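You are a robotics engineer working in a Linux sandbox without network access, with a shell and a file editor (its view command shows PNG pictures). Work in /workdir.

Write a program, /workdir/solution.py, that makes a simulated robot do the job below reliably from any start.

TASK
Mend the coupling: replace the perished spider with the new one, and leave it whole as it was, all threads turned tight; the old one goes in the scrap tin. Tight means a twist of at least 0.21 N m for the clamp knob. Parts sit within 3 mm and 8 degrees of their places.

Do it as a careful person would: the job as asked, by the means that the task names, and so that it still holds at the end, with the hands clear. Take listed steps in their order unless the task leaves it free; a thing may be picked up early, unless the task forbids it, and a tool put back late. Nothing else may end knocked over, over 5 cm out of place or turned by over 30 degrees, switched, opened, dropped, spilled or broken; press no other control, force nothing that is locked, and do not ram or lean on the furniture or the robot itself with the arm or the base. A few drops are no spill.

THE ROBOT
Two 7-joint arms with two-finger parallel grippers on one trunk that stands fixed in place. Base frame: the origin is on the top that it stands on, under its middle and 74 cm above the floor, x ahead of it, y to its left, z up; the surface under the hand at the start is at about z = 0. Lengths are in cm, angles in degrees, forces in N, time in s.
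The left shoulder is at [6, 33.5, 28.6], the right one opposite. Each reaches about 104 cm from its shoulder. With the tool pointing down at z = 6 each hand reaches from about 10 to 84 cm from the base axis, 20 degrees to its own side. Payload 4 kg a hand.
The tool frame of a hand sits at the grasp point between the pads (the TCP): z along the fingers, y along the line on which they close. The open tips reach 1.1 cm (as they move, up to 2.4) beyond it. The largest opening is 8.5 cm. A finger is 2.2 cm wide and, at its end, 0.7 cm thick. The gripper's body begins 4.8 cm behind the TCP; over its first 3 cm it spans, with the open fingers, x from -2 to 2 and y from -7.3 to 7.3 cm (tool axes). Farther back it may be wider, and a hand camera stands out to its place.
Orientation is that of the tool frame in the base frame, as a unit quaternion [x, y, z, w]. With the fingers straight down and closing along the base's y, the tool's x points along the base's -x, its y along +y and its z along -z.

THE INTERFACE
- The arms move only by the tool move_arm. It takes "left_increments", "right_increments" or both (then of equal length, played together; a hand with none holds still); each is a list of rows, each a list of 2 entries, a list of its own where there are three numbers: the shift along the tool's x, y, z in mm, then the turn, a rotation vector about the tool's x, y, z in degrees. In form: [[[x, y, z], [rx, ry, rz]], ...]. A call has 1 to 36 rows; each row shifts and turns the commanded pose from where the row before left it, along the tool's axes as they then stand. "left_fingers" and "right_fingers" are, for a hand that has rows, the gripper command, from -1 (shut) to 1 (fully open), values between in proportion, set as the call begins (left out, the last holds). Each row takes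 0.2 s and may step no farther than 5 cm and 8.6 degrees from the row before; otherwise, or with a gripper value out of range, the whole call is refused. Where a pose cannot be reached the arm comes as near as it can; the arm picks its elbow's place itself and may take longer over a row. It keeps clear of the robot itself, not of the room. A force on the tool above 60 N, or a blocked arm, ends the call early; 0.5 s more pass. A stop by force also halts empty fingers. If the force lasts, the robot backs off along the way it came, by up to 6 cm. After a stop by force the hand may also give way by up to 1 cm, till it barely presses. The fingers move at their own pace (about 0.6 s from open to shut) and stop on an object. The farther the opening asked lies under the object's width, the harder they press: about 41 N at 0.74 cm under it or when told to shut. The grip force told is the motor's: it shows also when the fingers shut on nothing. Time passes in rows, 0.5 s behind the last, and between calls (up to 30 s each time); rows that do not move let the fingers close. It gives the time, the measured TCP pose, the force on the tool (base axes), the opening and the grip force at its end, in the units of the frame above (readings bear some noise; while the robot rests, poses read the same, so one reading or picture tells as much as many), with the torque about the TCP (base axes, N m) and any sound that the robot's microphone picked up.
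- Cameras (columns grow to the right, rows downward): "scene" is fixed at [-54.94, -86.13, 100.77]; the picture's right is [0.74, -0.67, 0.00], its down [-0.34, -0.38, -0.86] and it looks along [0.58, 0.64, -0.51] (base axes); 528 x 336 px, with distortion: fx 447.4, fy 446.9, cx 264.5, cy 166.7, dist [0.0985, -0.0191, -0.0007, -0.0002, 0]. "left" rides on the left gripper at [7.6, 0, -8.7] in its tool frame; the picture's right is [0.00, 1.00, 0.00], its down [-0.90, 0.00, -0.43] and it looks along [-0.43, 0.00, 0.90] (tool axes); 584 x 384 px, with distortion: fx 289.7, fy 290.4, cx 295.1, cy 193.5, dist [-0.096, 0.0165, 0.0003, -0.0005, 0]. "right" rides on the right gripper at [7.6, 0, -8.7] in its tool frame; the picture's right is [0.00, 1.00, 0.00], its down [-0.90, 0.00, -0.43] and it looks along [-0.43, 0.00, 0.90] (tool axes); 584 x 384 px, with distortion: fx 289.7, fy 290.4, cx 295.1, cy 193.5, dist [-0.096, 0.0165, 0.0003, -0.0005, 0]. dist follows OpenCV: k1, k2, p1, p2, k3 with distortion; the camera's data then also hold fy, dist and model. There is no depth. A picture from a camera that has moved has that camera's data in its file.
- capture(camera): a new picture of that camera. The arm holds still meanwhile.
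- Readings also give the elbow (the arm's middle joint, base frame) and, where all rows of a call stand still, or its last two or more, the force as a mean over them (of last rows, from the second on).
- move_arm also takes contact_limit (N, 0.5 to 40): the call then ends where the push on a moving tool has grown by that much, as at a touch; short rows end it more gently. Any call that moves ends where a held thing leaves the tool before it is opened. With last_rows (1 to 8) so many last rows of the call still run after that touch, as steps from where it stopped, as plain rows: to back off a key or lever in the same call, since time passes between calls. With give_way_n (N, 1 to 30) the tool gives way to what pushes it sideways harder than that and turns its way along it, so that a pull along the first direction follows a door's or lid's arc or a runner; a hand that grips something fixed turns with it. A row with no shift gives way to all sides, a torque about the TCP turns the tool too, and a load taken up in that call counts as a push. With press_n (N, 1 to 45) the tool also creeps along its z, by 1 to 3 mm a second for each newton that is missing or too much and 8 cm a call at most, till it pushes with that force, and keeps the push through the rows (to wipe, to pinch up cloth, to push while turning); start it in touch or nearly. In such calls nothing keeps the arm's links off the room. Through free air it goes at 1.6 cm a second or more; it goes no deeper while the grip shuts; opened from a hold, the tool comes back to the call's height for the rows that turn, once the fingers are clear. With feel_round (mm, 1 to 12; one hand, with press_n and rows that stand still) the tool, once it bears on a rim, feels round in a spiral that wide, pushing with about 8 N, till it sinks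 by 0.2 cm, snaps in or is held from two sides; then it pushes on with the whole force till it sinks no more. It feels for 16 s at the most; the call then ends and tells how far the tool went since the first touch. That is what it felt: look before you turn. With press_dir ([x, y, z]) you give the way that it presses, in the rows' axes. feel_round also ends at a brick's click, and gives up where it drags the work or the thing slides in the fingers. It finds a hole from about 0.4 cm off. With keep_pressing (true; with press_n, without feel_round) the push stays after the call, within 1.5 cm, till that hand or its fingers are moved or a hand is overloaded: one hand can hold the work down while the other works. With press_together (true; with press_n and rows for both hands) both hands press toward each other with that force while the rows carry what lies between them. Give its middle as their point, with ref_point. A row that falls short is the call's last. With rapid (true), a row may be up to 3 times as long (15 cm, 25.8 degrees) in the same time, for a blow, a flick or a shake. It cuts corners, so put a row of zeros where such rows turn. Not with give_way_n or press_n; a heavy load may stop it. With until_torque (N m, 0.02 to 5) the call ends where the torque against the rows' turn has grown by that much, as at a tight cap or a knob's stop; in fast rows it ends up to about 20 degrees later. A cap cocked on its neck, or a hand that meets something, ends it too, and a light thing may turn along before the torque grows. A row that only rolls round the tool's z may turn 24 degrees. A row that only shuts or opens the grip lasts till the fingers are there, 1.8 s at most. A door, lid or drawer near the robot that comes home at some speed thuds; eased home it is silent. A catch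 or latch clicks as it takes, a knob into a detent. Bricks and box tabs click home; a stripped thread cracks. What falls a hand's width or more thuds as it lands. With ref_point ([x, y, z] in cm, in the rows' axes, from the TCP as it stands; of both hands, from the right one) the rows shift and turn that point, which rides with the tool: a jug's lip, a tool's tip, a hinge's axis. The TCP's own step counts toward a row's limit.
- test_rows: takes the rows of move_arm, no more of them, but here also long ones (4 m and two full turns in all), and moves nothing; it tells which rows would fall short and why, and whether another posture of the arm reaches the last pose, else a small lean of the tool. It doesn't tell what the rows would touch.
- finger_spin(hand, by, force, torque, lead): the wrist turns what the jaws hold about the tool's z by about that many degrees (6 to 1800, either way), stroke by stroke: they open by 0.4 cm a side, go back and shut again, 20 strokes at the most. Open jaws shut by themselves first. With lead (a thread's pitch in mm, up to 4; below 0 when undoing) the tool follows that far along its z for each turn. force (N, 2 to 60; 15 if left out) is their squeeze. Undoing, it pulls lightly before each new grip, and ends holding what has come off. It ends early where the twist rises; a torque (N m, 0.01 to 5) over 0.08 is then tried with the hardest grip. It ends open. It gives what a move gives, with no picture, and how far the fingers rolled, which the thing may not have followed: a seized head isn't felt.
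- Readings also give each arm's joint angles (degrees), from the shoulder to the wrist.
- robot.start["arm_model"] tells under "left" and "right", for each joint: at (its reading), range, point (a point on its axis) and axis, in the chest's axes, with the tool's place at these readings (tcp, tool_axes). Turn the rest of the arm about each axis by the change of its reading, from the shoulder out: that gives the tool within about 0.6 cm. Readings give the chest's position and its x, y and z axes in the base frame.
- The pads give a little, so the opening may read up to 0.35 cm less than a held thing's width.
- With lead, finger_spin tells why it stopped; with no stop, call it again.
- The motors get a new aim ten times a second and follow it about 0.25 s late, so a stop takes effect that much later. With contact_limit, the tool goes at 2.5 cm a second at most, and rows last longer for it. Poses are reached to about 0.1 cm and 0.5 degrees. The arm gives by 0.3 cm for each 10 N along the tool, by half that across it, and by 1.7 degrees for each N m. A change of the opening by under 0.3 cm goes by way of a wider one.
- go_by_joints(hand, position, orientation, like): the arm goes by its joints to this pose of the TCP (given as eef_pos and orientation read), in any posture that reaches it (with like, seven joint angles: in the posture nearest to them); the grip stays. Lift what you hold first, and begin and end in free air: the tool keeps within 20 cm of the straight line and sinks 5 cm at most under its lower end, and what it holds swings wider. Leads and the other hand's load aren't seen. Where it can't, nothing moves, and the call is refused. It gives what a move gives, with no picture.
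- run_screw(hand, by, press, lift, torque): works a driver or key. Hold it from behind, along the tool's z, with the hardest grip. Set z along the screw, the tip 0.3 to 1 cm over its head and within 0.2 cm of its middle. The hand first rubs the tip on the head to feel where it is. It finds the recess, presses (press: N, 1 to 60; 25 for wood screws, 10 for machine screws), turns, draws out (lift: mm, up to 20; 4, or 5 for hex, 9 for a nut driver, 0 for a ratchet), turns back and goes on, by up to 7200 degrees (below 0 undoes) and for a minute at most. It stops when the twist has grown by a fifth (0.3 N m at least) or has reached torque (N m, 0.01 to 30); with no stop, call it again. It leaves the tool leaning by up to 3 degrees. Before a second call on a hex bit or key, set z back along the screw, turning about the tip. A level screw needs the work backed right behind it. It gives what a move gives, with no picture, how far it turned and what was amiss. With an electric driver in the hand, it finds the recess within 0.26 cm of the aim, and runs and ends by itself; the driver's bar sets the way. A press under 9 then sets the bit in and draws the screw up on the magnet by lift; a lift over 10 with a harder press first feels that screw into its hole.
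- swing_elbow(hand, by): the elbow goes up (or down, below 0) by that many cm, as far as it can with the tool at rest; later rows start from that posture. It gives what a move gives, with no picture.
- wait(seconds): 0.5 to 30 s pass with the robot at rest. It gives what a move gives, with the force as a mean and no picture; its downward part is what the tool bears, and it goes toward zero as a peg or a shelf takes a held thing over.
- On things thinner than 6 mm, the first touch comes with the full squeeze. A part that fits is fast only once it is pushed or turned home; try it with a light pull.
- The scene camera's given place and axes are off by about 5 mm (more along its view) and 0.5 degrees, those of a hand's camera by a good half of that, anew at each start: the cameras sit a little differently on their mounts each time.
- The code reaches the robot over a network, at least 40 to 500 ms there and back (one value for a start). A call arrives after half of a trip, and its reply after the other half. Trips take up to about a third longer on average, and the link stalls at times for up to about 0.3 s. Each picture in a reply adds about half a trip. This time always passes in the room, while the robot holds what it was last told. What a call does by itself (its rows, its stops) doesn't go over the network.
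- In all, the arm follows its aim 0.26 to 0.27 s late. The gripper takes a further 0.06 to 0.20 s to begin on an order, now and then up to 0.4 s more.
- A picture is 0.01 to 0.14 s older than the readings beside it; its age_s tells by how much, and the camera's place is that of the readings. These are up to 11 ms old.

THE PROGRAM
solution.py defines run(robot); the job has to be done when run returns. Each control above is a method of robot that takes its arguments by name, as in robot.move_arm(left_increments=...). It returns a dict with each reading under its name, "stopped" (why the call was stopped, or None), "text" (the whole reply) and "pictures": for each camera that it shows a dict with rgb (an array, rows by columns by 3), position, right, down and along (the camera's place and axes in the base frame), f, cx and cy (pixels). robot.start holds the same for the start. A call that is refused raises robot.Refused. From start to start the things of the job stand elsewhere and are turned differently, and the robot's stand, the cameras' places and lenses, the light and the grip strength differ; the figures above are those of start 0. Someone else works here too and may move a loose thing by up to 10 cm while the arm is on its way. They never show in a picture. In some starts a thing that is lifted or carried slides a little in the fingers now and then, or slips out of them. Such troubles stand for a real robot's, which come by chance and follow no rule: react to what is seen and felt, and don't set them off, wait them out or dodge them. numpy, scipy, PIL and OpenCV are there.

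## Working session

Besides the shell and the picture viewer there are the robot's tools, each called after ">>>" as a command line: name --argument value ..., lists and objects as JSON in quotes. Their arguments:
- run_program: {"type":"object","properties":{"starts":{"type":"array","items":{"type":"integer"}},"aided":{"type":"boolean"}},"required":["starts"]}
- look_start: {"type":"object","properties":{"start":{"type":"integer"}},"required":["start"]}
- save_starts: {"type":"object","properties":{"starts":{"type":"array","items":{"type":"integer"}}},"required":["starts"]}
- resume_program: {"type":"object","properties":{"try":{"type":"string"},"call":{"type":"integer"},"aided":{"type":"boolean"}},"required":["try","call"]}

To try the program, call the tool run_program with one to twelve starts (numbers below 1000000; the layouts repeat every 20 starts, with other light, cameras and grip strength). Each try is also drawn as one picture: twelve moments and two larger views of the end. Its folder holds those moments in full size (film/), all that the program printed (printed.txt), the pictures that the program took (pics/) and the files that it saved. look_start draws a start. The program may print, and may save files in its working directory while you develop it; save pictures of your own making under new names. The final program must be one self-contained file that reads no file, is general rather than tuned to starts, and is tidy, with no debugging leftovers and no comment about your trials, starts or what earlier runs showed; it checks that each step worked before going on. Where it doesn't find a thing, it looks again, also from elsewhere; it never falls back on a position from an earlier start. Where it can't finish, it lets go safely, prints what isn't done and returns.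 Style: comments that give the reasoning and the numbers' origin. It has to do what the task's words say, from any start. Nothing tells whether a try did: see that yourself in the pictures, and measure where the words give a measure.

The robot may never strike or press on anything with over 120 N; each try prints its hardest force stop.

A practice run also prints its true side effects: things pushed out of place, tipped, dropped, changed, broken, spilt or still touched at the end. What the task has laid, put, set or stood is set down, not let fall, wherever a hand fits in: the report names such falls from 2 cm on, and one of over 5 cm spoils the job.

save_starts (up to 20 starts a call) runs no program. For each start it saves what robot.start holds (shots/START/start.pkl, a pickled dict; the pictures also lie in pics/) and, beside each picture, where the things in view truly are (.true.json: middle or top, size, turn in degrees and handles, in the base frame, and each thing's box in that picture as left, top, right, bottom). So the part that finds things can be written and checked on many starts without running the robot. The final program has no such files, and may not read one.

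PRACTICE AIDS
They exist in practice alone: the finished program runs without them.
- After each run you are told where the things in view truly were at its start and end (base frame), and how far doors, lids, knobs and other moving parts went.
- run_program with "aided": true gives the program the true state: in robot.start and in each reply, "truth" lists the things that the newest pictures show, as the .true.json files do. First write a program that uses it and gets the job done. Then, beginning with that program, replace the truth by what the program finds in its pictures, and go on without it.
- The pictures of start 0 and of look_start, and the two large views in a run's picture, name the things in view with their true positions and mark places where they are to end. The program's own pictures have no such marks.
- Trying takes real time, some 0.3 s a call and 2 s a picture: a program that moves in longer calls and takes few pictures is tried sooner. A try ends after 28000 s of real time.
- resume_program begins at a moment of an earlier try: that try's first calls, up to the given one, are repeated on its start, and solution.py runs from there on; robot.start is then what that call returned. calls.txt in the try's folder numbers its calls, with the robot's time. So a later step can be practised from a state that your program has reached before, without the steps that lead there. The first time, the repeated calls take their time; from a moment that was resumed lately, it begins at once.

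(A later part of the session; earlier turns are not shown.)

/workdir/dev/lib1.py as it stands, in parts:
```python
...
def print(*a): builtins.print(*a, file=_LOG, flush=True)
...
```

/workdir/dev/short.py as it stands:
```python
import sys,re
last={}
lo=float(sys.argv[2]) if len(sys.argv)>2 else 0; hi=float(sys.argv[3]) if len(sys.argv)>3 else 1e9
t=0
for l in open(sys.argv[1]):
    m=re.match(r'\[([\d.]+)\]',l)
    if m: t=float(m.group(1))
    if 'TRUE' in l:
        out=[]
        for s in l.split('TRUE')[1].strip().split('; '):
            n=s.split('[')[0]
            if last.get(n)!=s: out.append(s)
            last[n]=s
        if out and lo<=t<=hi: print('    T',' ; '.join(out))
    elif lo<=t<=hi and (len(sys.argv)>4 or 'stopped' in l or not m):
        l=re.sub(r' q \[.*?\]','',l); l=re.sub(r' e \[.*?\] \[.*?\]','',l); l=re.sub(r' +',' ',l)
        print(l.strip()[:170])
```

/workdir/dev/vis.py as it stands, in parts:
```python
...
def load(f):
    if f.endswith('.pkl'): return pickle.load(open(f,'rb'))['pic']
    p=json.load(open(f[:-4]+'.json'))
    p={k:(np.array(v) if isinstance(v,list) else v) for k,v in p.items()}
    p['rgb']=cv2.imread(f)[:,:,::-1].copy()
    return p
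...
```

```bash
cd /workdir; cat runs/008_start3/printed.txt | tail -5; head -5 runs/008_start3/calls.txt; python3 dev/short.py runs/008_start3/log.txt 215 275 a; echo; python3 dev/short.py runs/008_start9/log.txt 165 180 a;  python3 dev/short.py runs/008_start9/log.txt 240 256 a; echo; python3 dev/short.py runs/008_start12/log.txt 208 225 a; echo;  python3 dev/short.py runs/008_start4/log.txt 260 280 a; cat dev/vis.py dev/mont.py
```

```text
1 3.5 s move_arm
2 7.0 s move_arm
3 10.4 s move_arm
4 13.9 s move_arm
5 14.1 s capture
[216.6] l go | p [23.82 6.07 8.11] f [ 0.3 -0.6 0.3] t [-0.02 0.01 0.03] w 6.82 0.0
[219.5] l go | p [23.91 6.18 4.21] f [-0.3 0.3 8.3] t [ 0.26 -0.18 0.01] w 6.86 2.5
[220.4] l go | p [23.93 6.21 4.2 ] f [-1.9 2.2 7.5] t [ 0.26 -0.16 0.05] w 6.86 2.2
[221.3] l go | p [23.9 6.15 4.21] f [-2.7 2.1 7.3] t [ 0.3 -0.17 0.12] w 6.86 2.5
[222.2] l go | p [23.93 6.17 4.2 ] f [-2.9 2.9 8.9] t [ 0.3 -0.15 0.21] w 6.92 3.2
[223.1] l go | p [23.95 6.17 4.19] f [-3.6 4. 8.4] t [ 0.33 -0.13 0.16] w 6.92 3.5
    T pulley hub [34.5, 52.0, 3.5] -90.0 0 ; clamp knob [34.6, 43.0, 2.6] -138.0 0
[226.7] l grip 0.10328638497652598 | p [24.26 6.1 4.67] f [-0.9 4.4 18.9] t [ 0.41 -0.31 0.09] w 5.2 19.5
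    T new spider [24.9, 5.8, 2.1] -41.0 1
[229.3] l go | p [24.19 6.09 6.34] f [1.4 0.9 1.9] t [0.01 0.09 0.03] w 4.62 0.1 stopped in row 3 (left hand): the held thing left the tool; the commanded pose is now the
    T new spider [25.0, 6.0, 2.1] -42.0 0
[231.8] l go | p [29.42 29.18 18.01] f [-0.3 1. 0.7] t [ 0. -0.02 -0.01] w 4.72 0.0
offset [ -4.41 -23.17 -15.92]
[235.6] l go | p [33.93 52.35 17.31] f [-0.4 -0.6 0.3] t [0.02 0. 0.05] w 4.72 0.0
[236.5] l go | p [33.96 52.24 17.3 ] f [0.7 0.5 0.1] t [-0.02 -0.01 0.02] w 4.72 0.0
[237.4] l go | p [33.84 52.18 17.27] f [ 0.8 -0.1 0.4] t [ 0.03 -0.01 0.01] w 4.72 0.0
[238.3] l go | p [33.84 52.18 17.28] f [ 0. -0.2 0.2] t [-0.03 -0.01 0.02] w 4.72 0.0
[239.2] l go | p [33.84 52.19 17.27] f [ 0.1 -0.2 -0.2] t [0. 0.01 0. ] w 4.72 0.1
[247.3] l go | p [33.9 52.2 11.47] f [0.3 0.2 0.1] t [-0.01 -0.03 -0.01] w 4.72 0.0
[249.8] l grip 0.5492957746478873 | p [33.93 52.2 11.5 ] f [0.4 0.1 0.2] t [-0.01 0.04 -0.01] w 6.62 0.0
[251.3] l go | p [33.8 52.17 17.08] f [-1.1 0.4 0.3] t [ 0.01 -0.02 0.02] w 6.62 0.0
[253.6] l go | p [33.82 52.07 20.14] f [ 0.5 -0.7 -0.5] t [-0.04 -0.02 0. ] w 6.62 0.0
[255.5] l go | p [34.33 52.2 20.18] f [-1.1 -0.1 -0.1] t [-0.01 -0.02 0.01] w 7.22 0.1
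[257.2] l go | p [34.38 52.14 9.13] f [0. 0.7 1.1] t [-0.04 0.01 0.01] w 7.22 0.1
[259.6] l go | p [34.3 52.2 5.55] f [ 0.5 -0.5 0.2] t [-0.01 -0.01 0.04] w 7.22 0.0
[260.4] l go | p [34.52 52.11 5.59] f [0.7 0.3 0.2] t [ 0.02 0.02 -0.02] w 7.22 0.2
[261.4] l go | p [34.5 51.96 5.59] f [ 0. 0.1 -0.7] t [ 0.01 0.01 -0.01] w 7.22 0.0
[263.2] l grip -1 | p [34.51 51.99 5.6 ] f [ 0.3 -0.3 1.3] t [-0.05 -0.01 -0.01] w 5.69 38.5
[265.6] l go | p [34.39 52.17 19.37] f [ 0.1 -0.4 -0.7] t [-0.03 -0.04 -0.01] w 0.0 31.6 stopped in row 6 (left hand): the held thing left the tool; the commanded pose is
    T pulley hub [34.1, 61.8, 3.5] 93.0 180
[268.0] l go | p [29.34 29.1 19.08] f [0.4 0.7 0.9] t [-0.02 -0.03 0. ] w 0.0 30.9
offset [ 4.74 32.66 -15.58]
[272.4] l go | p [24.69 -3.64 18.44] f [-0.1 -0.9 -0.4] t [ 0.02 -0.01 0.01] w 0.0 30.7
[273.3] l go | p [24.85 -3.58 18.57] f [ 0.4 -0.2 0.5] t [ 0. -0.04 0.02] w 0.0 31.3
[274.2] l go | p [24.76 -3.66 18.43] f [ 0.4 -0.7 -0.1] t [ 0.01 -0.02 0.01] w 0.0 31.0

[166.5] l go | p [29.49 29.01 13.26] f [ 0.3 0.4 -0.7] t [0.02 0. 0.01] w 7.19 0.1
[170.3] l grip -1 | p [29.48 29.02 13.28] f [-0.5 1.2 -0.5] t [-0.06 0. 0.02] w 5.69 34.5
[174.2] l go | p [29.55 29.02 19.04] f [0.6 0.4 1.5] t [-0.02 0.03 0. ] w 0.0 27.9 stopped in row 6 (left hand): the held thing left the tool; the commanded pose is now t
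    T pulley hub [29.5, 29.1, 11.4] -90.0 0
[178.6] l go | p [34.57 52.08 19.26] f [-0.4 -0.9 0.8] t [-0.03 0.01 0.02] w 0.0 28.3
[243.3] l go | p [21.97 8.23 4.07] f [ 0.4 3.5 12.6] t [ 0.22 -0.49 0.18] w 6.96 5.4
[244.3] l go | p [21.78 8.15 4.16] f [ 1.7 1.5 11.7] t [ 0.22 -0.48 0.06] w 6.94 4.1
[245.4] l go | p [21.75 8.14 4.14] f [ 5.1 2.5 11.2] t [ 0.2 -0.49 0.03] w 6.96 5.9
[246.4] l go | p [21.64 8.07 4.17] f [ 4. -0.1 10.5] t [ 0.15 -0.41 -0.04] w 6.92 4.5
[247.5] l go | p [21.64 8.08 4.17] f [ 4.1 -0.3 10.1] t [ 0.15 -0.43 -0.03] w 6.92 4.5
    T perished spider [29.5, 29.0, 9.9] -90.0 0
[250.8] l grip 0.10328638497652598 | p [21.8 8.25 4.6 ] f [ 5.4 4.4 22.8] t [ 0.42 -0.6 -0.02] w 5.21 20.5
    T new spider [21.7, 8.4, 2.1] 4.0 1
[253.9] l go | p [21.37 8.38 6.96] f [1.2 0.1 0.1] t [0. 0.05 0.02] w 4.53 0.0 stopped in row 3 (left hand): the held thing left the tool; the commanded pose is now the m
    T new spider [21.8, 8.7, 2.1] 4.0 0

[209.2] l go | p [26.39 17.62 19.97] f [ 0.9 -0.6 -0.2] t [0.02 0. 0.05] w 6.78 0.0
[210.8] l go | p [26.52 17.59 7.99] f [ 0.2 -0.2 0.3] t [-0.01 -0.05 0.04] w 6.78 0.1
[213.7] l go | p [26.45 17.65 3.85] f [ 0.2 0.1 -0.2] t [-0.01 -0.02 -0.01] w 6.78 0.0
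[214.6] l go | p [26.54 17.51 3.88] f [ 0. -0.2 -0.1] t [ 0.02 0. -0.02] w 6.78 0.0
[217.7] l grip 0.10328638497652598 | p [26.54 17.52 3.88] f [ 0.1 -0.7 -0.8] t [ 0.01 -0.02 -0.01] w 5.29 24.3
[221.0] l go | p [26.34 17.48 17.05] f [-0.2 -0.6 -0.1] t [ 0.02 -0.01 0.02] w 4.99 0.2 stopped in row 6 (left hand): the held thing left the tool; the commanded pose is 
    T new spider [28.5, 18.3, 2.1] -64.0 0
[223.1] l go | p [29.39 28.95 17.96] f [ 0.8 0.5 -0.4] t [0. 0.01 0.01] w 4.7 0.1
offset [ -0.89 -10.66 -15.86]

[261.4] l grip 0.6901408450704227 | p [29.51 29.01 13.25] f [ 0.3 -0.4 0.5] t [-0.04 -0.04 0.02] w 7.21 0.0
[262.9] l go | p [29.58 28.94 17.86] f [0.8 0.3 0.7] t [-0.02 -0.03 0. ] w 7.21 0.0
[265.0] l go | p [29.56 29. 19.9 ] f [0.2 0.2 0. ] t [-0.01 0.02 0.03] w 7.21 0.1
[267.0] l go | p [34.61 42.98 19.94] f [-0.6 -0.1 0.1] t [ 0.04 0.01 -0.01] w 4.6 0.1
[268.7] l go | p [34.67 42.96 7.96] f [-1.3 -0.2 -0.9] t [ 0.03 -0.03 -0.01] w 4.6 0.1
    T clamp knob [40.7, 50.6, 2.6] -136.0 0
[271.6] l go | p [40.77 50.52 4.22] f [ 0.1 1.4 -0.4] t [ 0.01 -0.01 -0.01] w 4.6 0.0
[272.4] l go | p [40.73 50.57 4.24] f [-0.9 -0.4 0.6] t [0. 0.01 0.02] w 4.6 0.0
[273.8] l grip -0.41314553990610325 | p [40.74 50.57 4.24] f [-0.8 0.6 1. ] t [-0.03 0.02 0.01] w 2.48 0.0
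[275.7] l go | p [40.77 50.54 18.44] f [ 0.7 0.2 -0.4] t [-0.01 0.02 -0.02] w 2.48 0.0
    T clamp knob [42.8, 50.6, 2.6] -135.0 0
[279.1] l go | p [29.58 29.01 18.58] f [-0.9 0.4 0.7] t [0. 0.02 0.03] w 2.48 0.3
offset [ 13.2 21.58 -15.99]
import pickle,cv2,numpy as np,json
def load(f):
    if f.endswith('.pkl'): return pickle.load(open(f,'rb'))['pic']
    p=json.load(open(f[:-4]+'.json'))
    p={k:(np.array(v) if isinstance(v,list) else v) for k,v in p.items()}
    p['rgb']=cv2.imread(f)[:,:,::-1].copy()
    return p
def proj(p,X):
    X=np.asarray(X,float)-p['position']
    z=X@p['along']; x=X@p['right']/z; y=X@p['down']/z
    k1,k2,p1,p2,k3=p['dist']; r2=x*x+y*y; g=1+r2*(k1+r2*(k2+r2*k3))
    xd=x*g+2*p1*x*y+p2*(r2+2*x*x); yd=y*g+p1*(r2+2*y*y)+2*p2*x*y
    return np.stack([p['f']*xd+p['cx'],p['fy']*yd+p['cy']],-1)
def ortho(p,c,u,v,half,res):
    n=int(2*half/res); a=(np.arange(n)-(n-1)/2)*res
    X=np.asarray(c,float)+a[None,:,None]*np.asarray(u)+a[:,None,None]*np.asarray(v)
    uv=proj(p,X).astype(np.float32)
    return cv2.remap(p['rgb'],uv[...,0],uv[...,1],cv2.INTER_CUBIC)
def grid(im,half,res,step=1.0,c0=(0,0),sgn=(1,1)):
    im=im[:,:,::-1].copy(); n=im.shape[0]
    ov=im.copy()
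    for k in np.arange(-int(half),int(half)+1,step):
        q=int(round((n-1)/2+k/res))
        cv2.line(ov,(q,0),(q,n),(255,255,0),1); cv2.line(ov,(0,q),(n,q),(255,255,0),1)
        cv2.putText(im,'%g'%(c0[0]+sgn[0]*k),(q+2,12),0,0.4,(0,255,255),1);cv2.putText(im,'%g'%(c0[1]+sgn[1]*k),(2,q-2),0,0.4,(0,255,255),1)
    return cv2.addWeighted(im,0.75,ov,0.25,0)
import sys,pickle,cv2,numpy as np,os
# usage: mont.py out cols scale file...
out,cols,scale=sys.argv[1],int(sys.argv[2]),float(sys.argv[3])
ims=[]
for f in sys.argv[4:]:
    if f.endswith('.pkl'):
        im=pickle.load(open(f,'rb'))['pic']['rgb'][:,:,::-1].copy()
    else: im=cv2.imread(f)
    if im.shape[:2]!=(384,584): im=cv2.resize(im,(584,384))
    im=cv2.resize(im,None,fx=scale,fy=scale,interpolation=cv2.INTER_CUBIC if scale>1 else cv2.INTER_AREA)
    cv2.putText(im,'/'.join(f.split('/')[-3:]).replace('pics/','').replace('runs/','')[:-4],(5,15),0,0.45,(0,255,255),1)
    ims.append(im)
while len(ims)%cols: ims.append(np.zeros_like(ims[0]))
cv2.imwrite(out,np.vstack([np.hstack(ims[i:i+cols]) for i in range(0,len(ims),cols)]))
```

View /workdir/runs/008_start3/film.png

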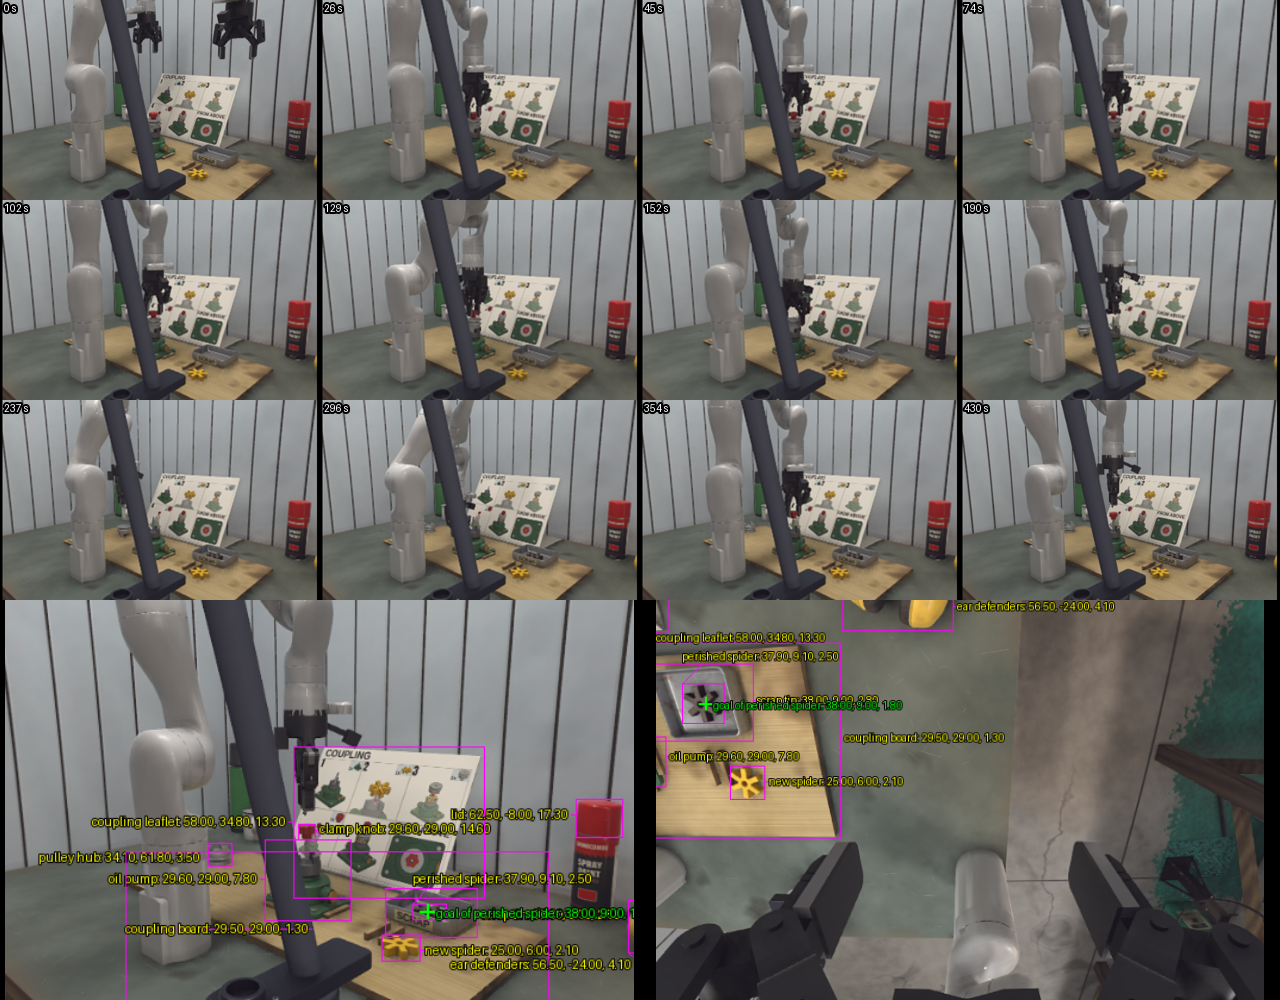

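```bash
cd /workdir; d=runs/008_start0; python3 dev/mont.py tmp/a.png 3 1 $d/{s0,k0,k1,k2,k3,h0,h1,h3,h5}.pkl;  python3 dev/mont.py tmp/b.png 3 1 $d/{o0,o1,o3,t0,t2,b0,n0_0,n1,n3}.pkl; python3 dev/mont.py tmp/c.png 3 1 $d/{n4,n5,n6,g0,g1,g2,g3,j0,j1}.pkl
```

```text
(no output)
```

View /workdir/tmp/a.png

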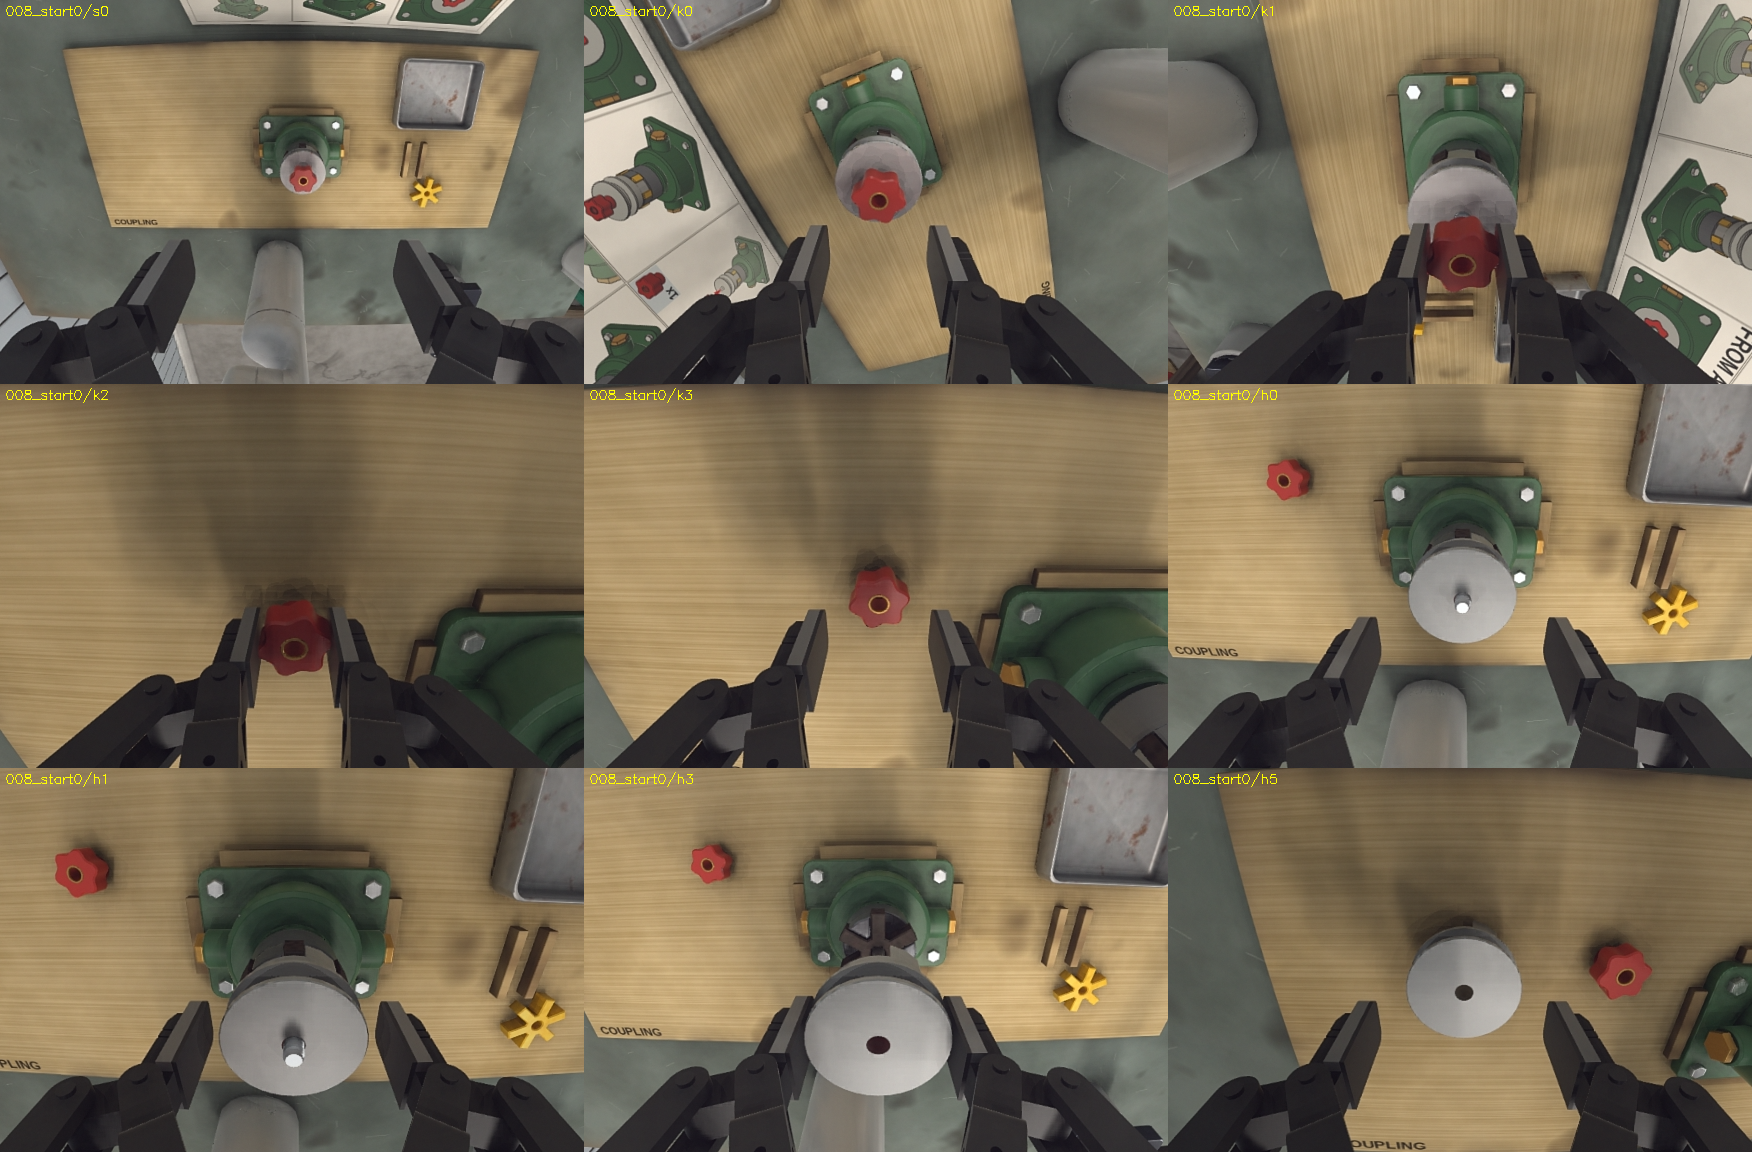

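View /workdir/tmp/b.png

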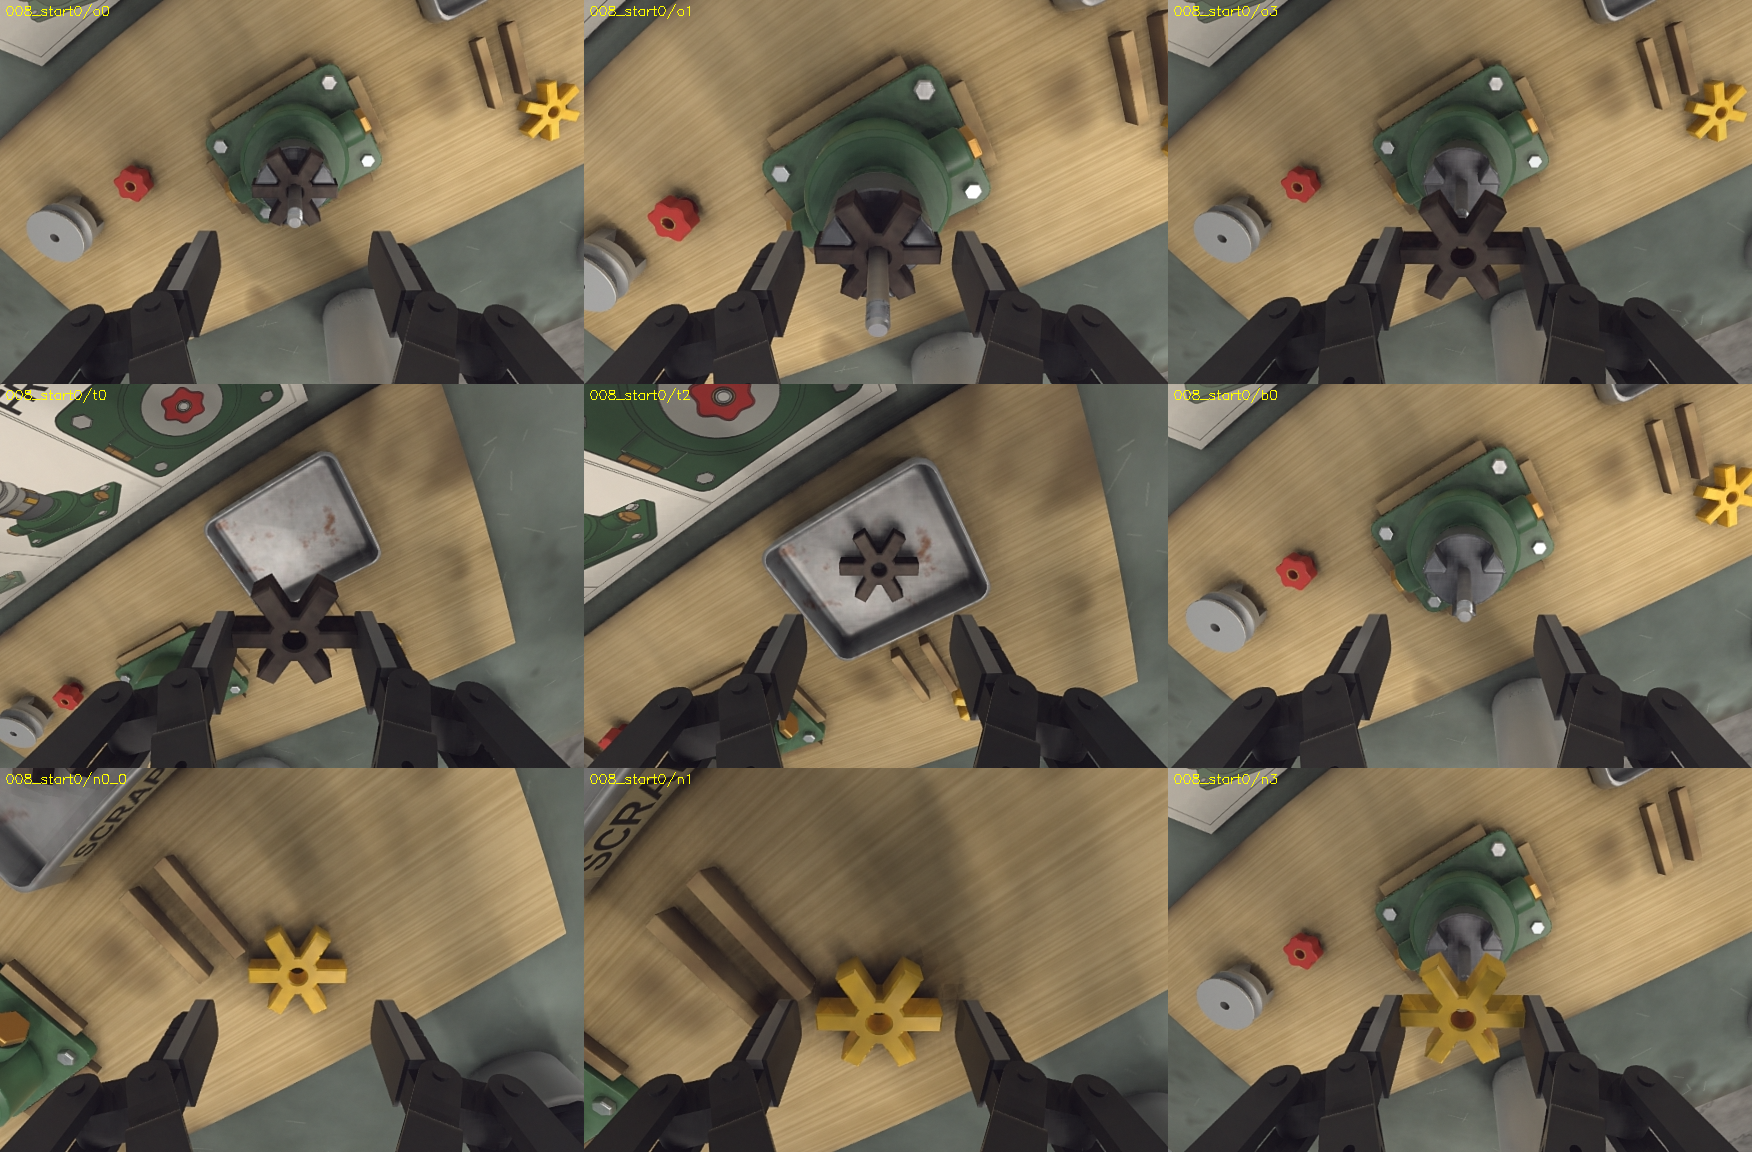

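View /workdir/tmp/c.png

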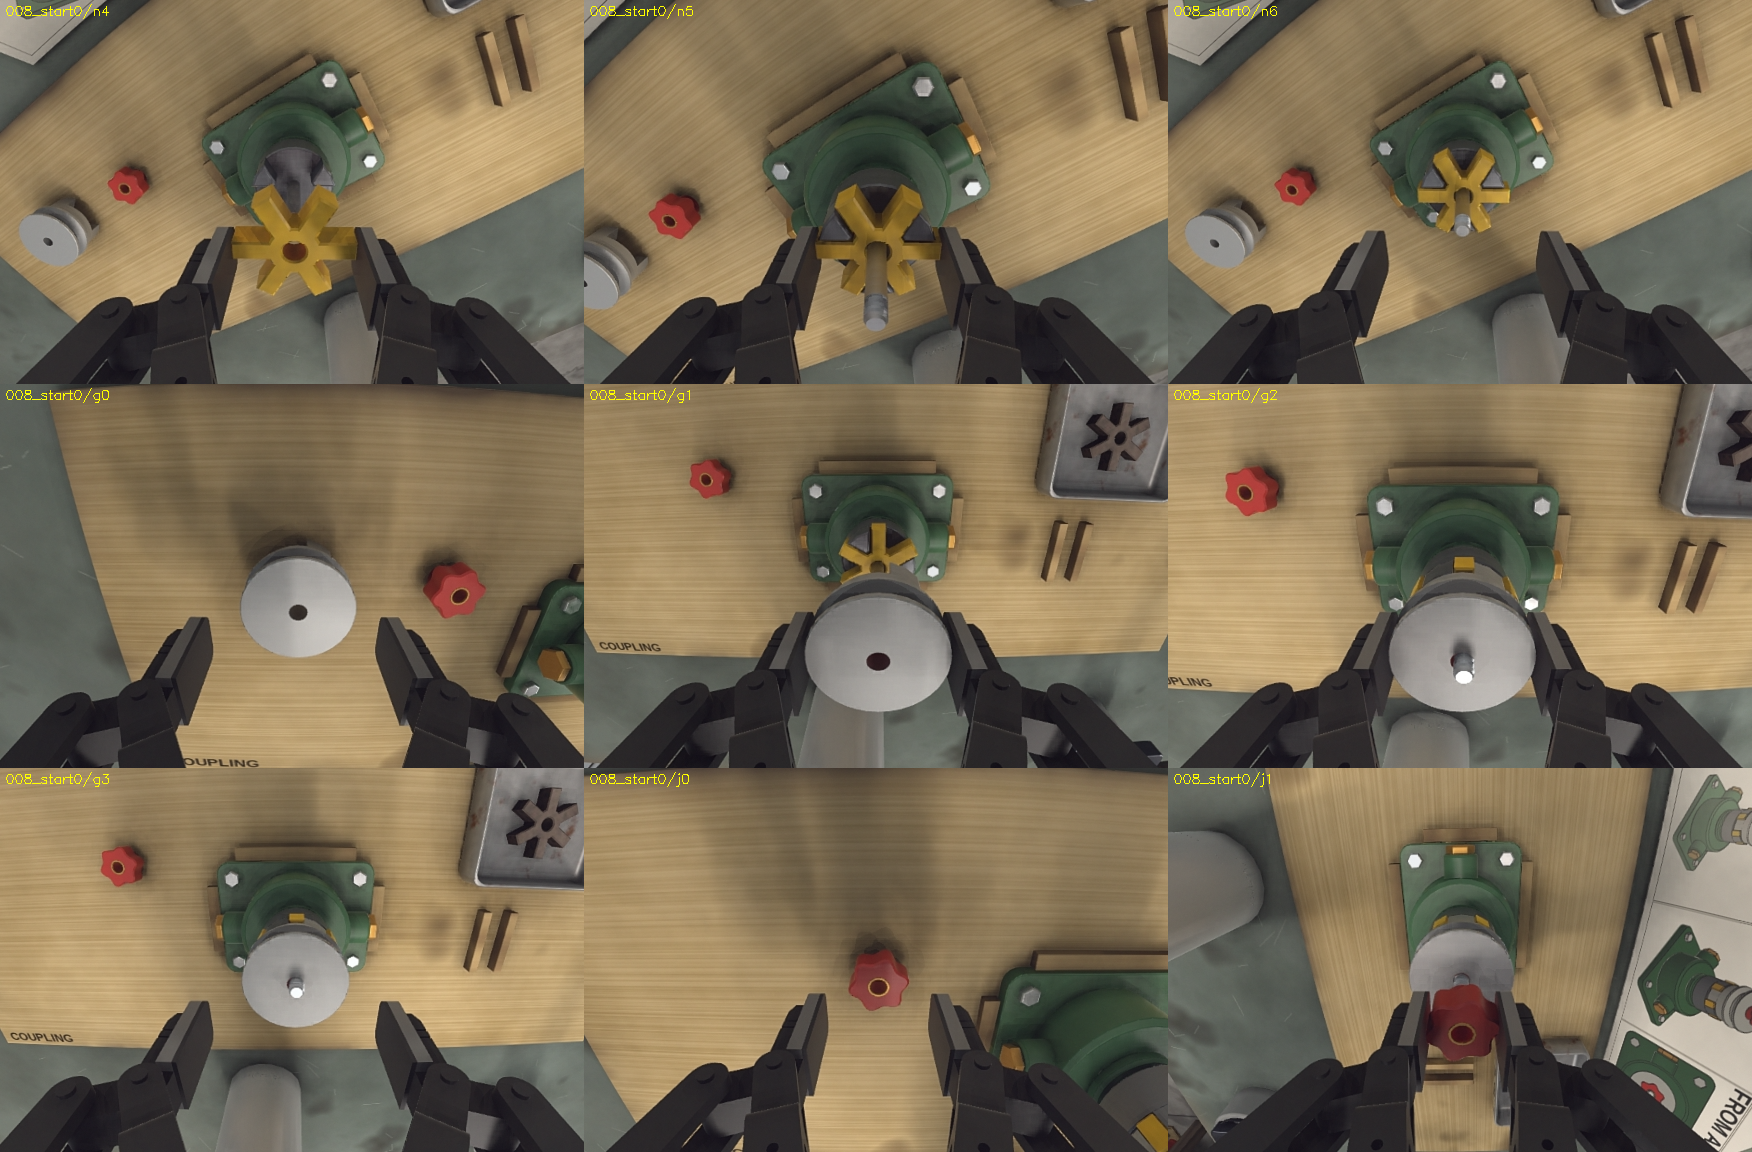

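```bash
cd /workdir; python3 dev/mont.py tmp/a.png 4 0.8 runs/008_start*/s0.pkl runs/006_start{8,13,14}/s0.pkl runs/006_start8/s1.pkl; cat dev/ba0.py; python3 - <<'E'
import json,glob,numpy as np
for s in range(20):
    t={}
    for f in glob.glob(f'/workdir/shots/{s}/pics/*.true.json'):
        j=json.load(open(f)); j=j if isinstance(j,list) else j.get('things',j)
        for x in j: t[x['name']]=x
    p=np.array(t['oil pump']['centre']); sp=np.array(t['new spider']['centre']); tin=t['scrap tin']; b=t['coupling board']
    sh=np.array([6,33.5*np.sign(p[1])])
    print(s,p[:2],'sp',(sp-p)[:2].round(1),t['new spider']['yaw'],'d %.1f'%np.linalg.norm(sp[:2]-sh),'tin',(np.array(tin['centre'])-p)[:2].round(1),tin['yaw'],'board',(np.array(b['centre'])-p)[:2].round(1),b['centre'][2],b['yaw'],b.get('size'))
E
```

```text
import sys; sys.path.insert(0,'dev')
from vis import *
from scipy.optimize import least_squares
from scipy.spatial.transform import Rotation as Rot
def bolt(p,c):
    half,res=1.6,0.04
    im=ortho(p,c,[1,0,0],[0,1,0],half,res).astype(np.float32)+1
    g=(im[...,1]-(im[...,0]+im[...,2])/2)/im.sum(2)*3
    b=im[...,2]/np.median(im[...,2])
    m=((g<0.06)&(b>1.25)&(im[...,0]<1.25*im[...,2])).astype(np.uint8)
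    n,l,st,ce=cv2.connectedComponentsWithStats(m)
    best=None
    for i in range(1,n):
        a=st[i,4]*res*res
        if 0.55<a<1.4 and max(st[i,2:4])*res<1.5:
            best=ce[i]
    if best is None: return None
    N=im.shape[0]
    return proj(p,np.array(c)+np.r_[(best-(N-1)/2)*res,0])
def ring(p,c):
    half,res=1.5,0.02
    im=ortho(p,c,[1,0,0],[0,1,0],half,res).astype(np.float32)+1
    y=im[...,1]-im[...,2]
    best=None
    for r in np.arange(0.44,0.6,0.02):
        a=np.arange(-40,41)*res; d=np.hypot(*np.meshgrid(a,a))
        k=np.exp(-((d-r)/0.04)**2); k/=k.sum(); k2=np.exp(-((d-r-0.15)/0.04)**2)+np.exp(-((d-r+0.15)/0.04)**2); k-=k2/k2.sum()
        s=cv2.filter2D(y,-1,k.astype(np.float32))
        _,v,_,loc=cv2.minMaxLoc(s)
        if best is None or v>best[0]: best=(v,np.array(loc),r)
    N=im.shape[0]
    if best[0]<8: return None
    return proj(p,np.array(c)+np.r_[(best[1]-(N-1)/2)*res,0])
P0=np.array([[29.5+a*3.75,29+b*5.25,2.6] for a in(-1,1) for b in (-1,1)]+[[29.5,29,15.8]])
def run(files):
    obs=[]
    for f,k in files:
        d=pickle.load(open('runs/%s.pkl'%f,'rb')); p=d['pic']
        M=np.stack([p['right'],p['down'],p['along']],1)
        print(f,'cam in tool',(d['R'].T@(p['position']-d['p'])).round(2), (d['R'].T@p['along']).round(4))
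        for j in range(5 if k else 4):
            uv=bolt(p,P0[j]) if j<4 else ring(p,P0[j])
            if uv is not None: obs.append((p,j,uv,f))
    def res(x,freef):
        out=[]
        for p,j,uv,f in obs:
            M=np.stack([p['right'],p['down'],p['along']],1)
            q=dict(p); q['position']=p['position']+M@x[:3]
            M2=M@Rot.from_rotvec(x[3:6]).as_matrix(); q['right'],q['down'],q['along']=M2.T
            if freef: q['f']=p['f']*(1+x[6]); q['fy']=p['fy']*(1+x[6])
            X=P0[j]+np.r_[x[7:9],x[9] if j<4 else x[10]]
            out+=list(proj(q,X)-uv)
        return np.r_[out,x[:3]/1.0*0.3,x[6]]
    for ff in (0,1):
        s=least_squares(res,np.zeros(11),args=(ff,),loss='soft_l1',f_scale=0.5)
        print(len(obs),'t',s.x[:3].round(3),'rot',np.degrees(s.x[3:6]).round(2),'f',s.x[6].round(4),'pump',s.x[7:].round(3),'rms',np.sqrt(np.mean(s.fun**2)).round(2), 'med',np.median(abs(s.fun)).round(2))
run([('002_start0/a%d'%i,1) for i in range(4)]+[('003_start0/a0',1),('003_start0/a1',1)]+[('004_start0/'+k,0) for k in 'k0 k1 h0 h1 h4 p0 p1 p2'.split()])
run([('002_start0/b0',1),('002_start0/b1',1),('002_start0/b2',0),('002_start0/c1',0),('004_start0/b1',0),('004_start0/b2',0)])
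0 [29.5 29. ] sp [ -7.7 -21.6] 24.0 d 30.5 tin [  8.5 -20. ] -90.0 board [0. 0.] 1.3 -90.0 [72.0, 31.0, 2.6]
1 [29.5 29. ] sp [-11.7 -11.8] -136.0 d 20.1 tin [  8.5 -20. ] -90.0 board [0. 0.] 1.3 -90.0 [72.0, 31.0, 2.6]
2 [34.5 24. ] sp [ -9.8 -23.4] 122.0 d 37.8 tin [  7.4 -21.1] 47.0 board [0. 0.] 1.3 -90.0 [72.0, 31.0, 2.6]
3 [29.5 29. ] sp [ -5.5 -22.9] -30.0 d 32.8 tin [  8.5 -20. ] -90.0 board [0. 0.] 1.3 -90.0 [72.0, 31.0, 2.6]Traceback (most recent call last):
  File "<stdin>", line 7, in <module>
KeyError: 'oil pump'
```

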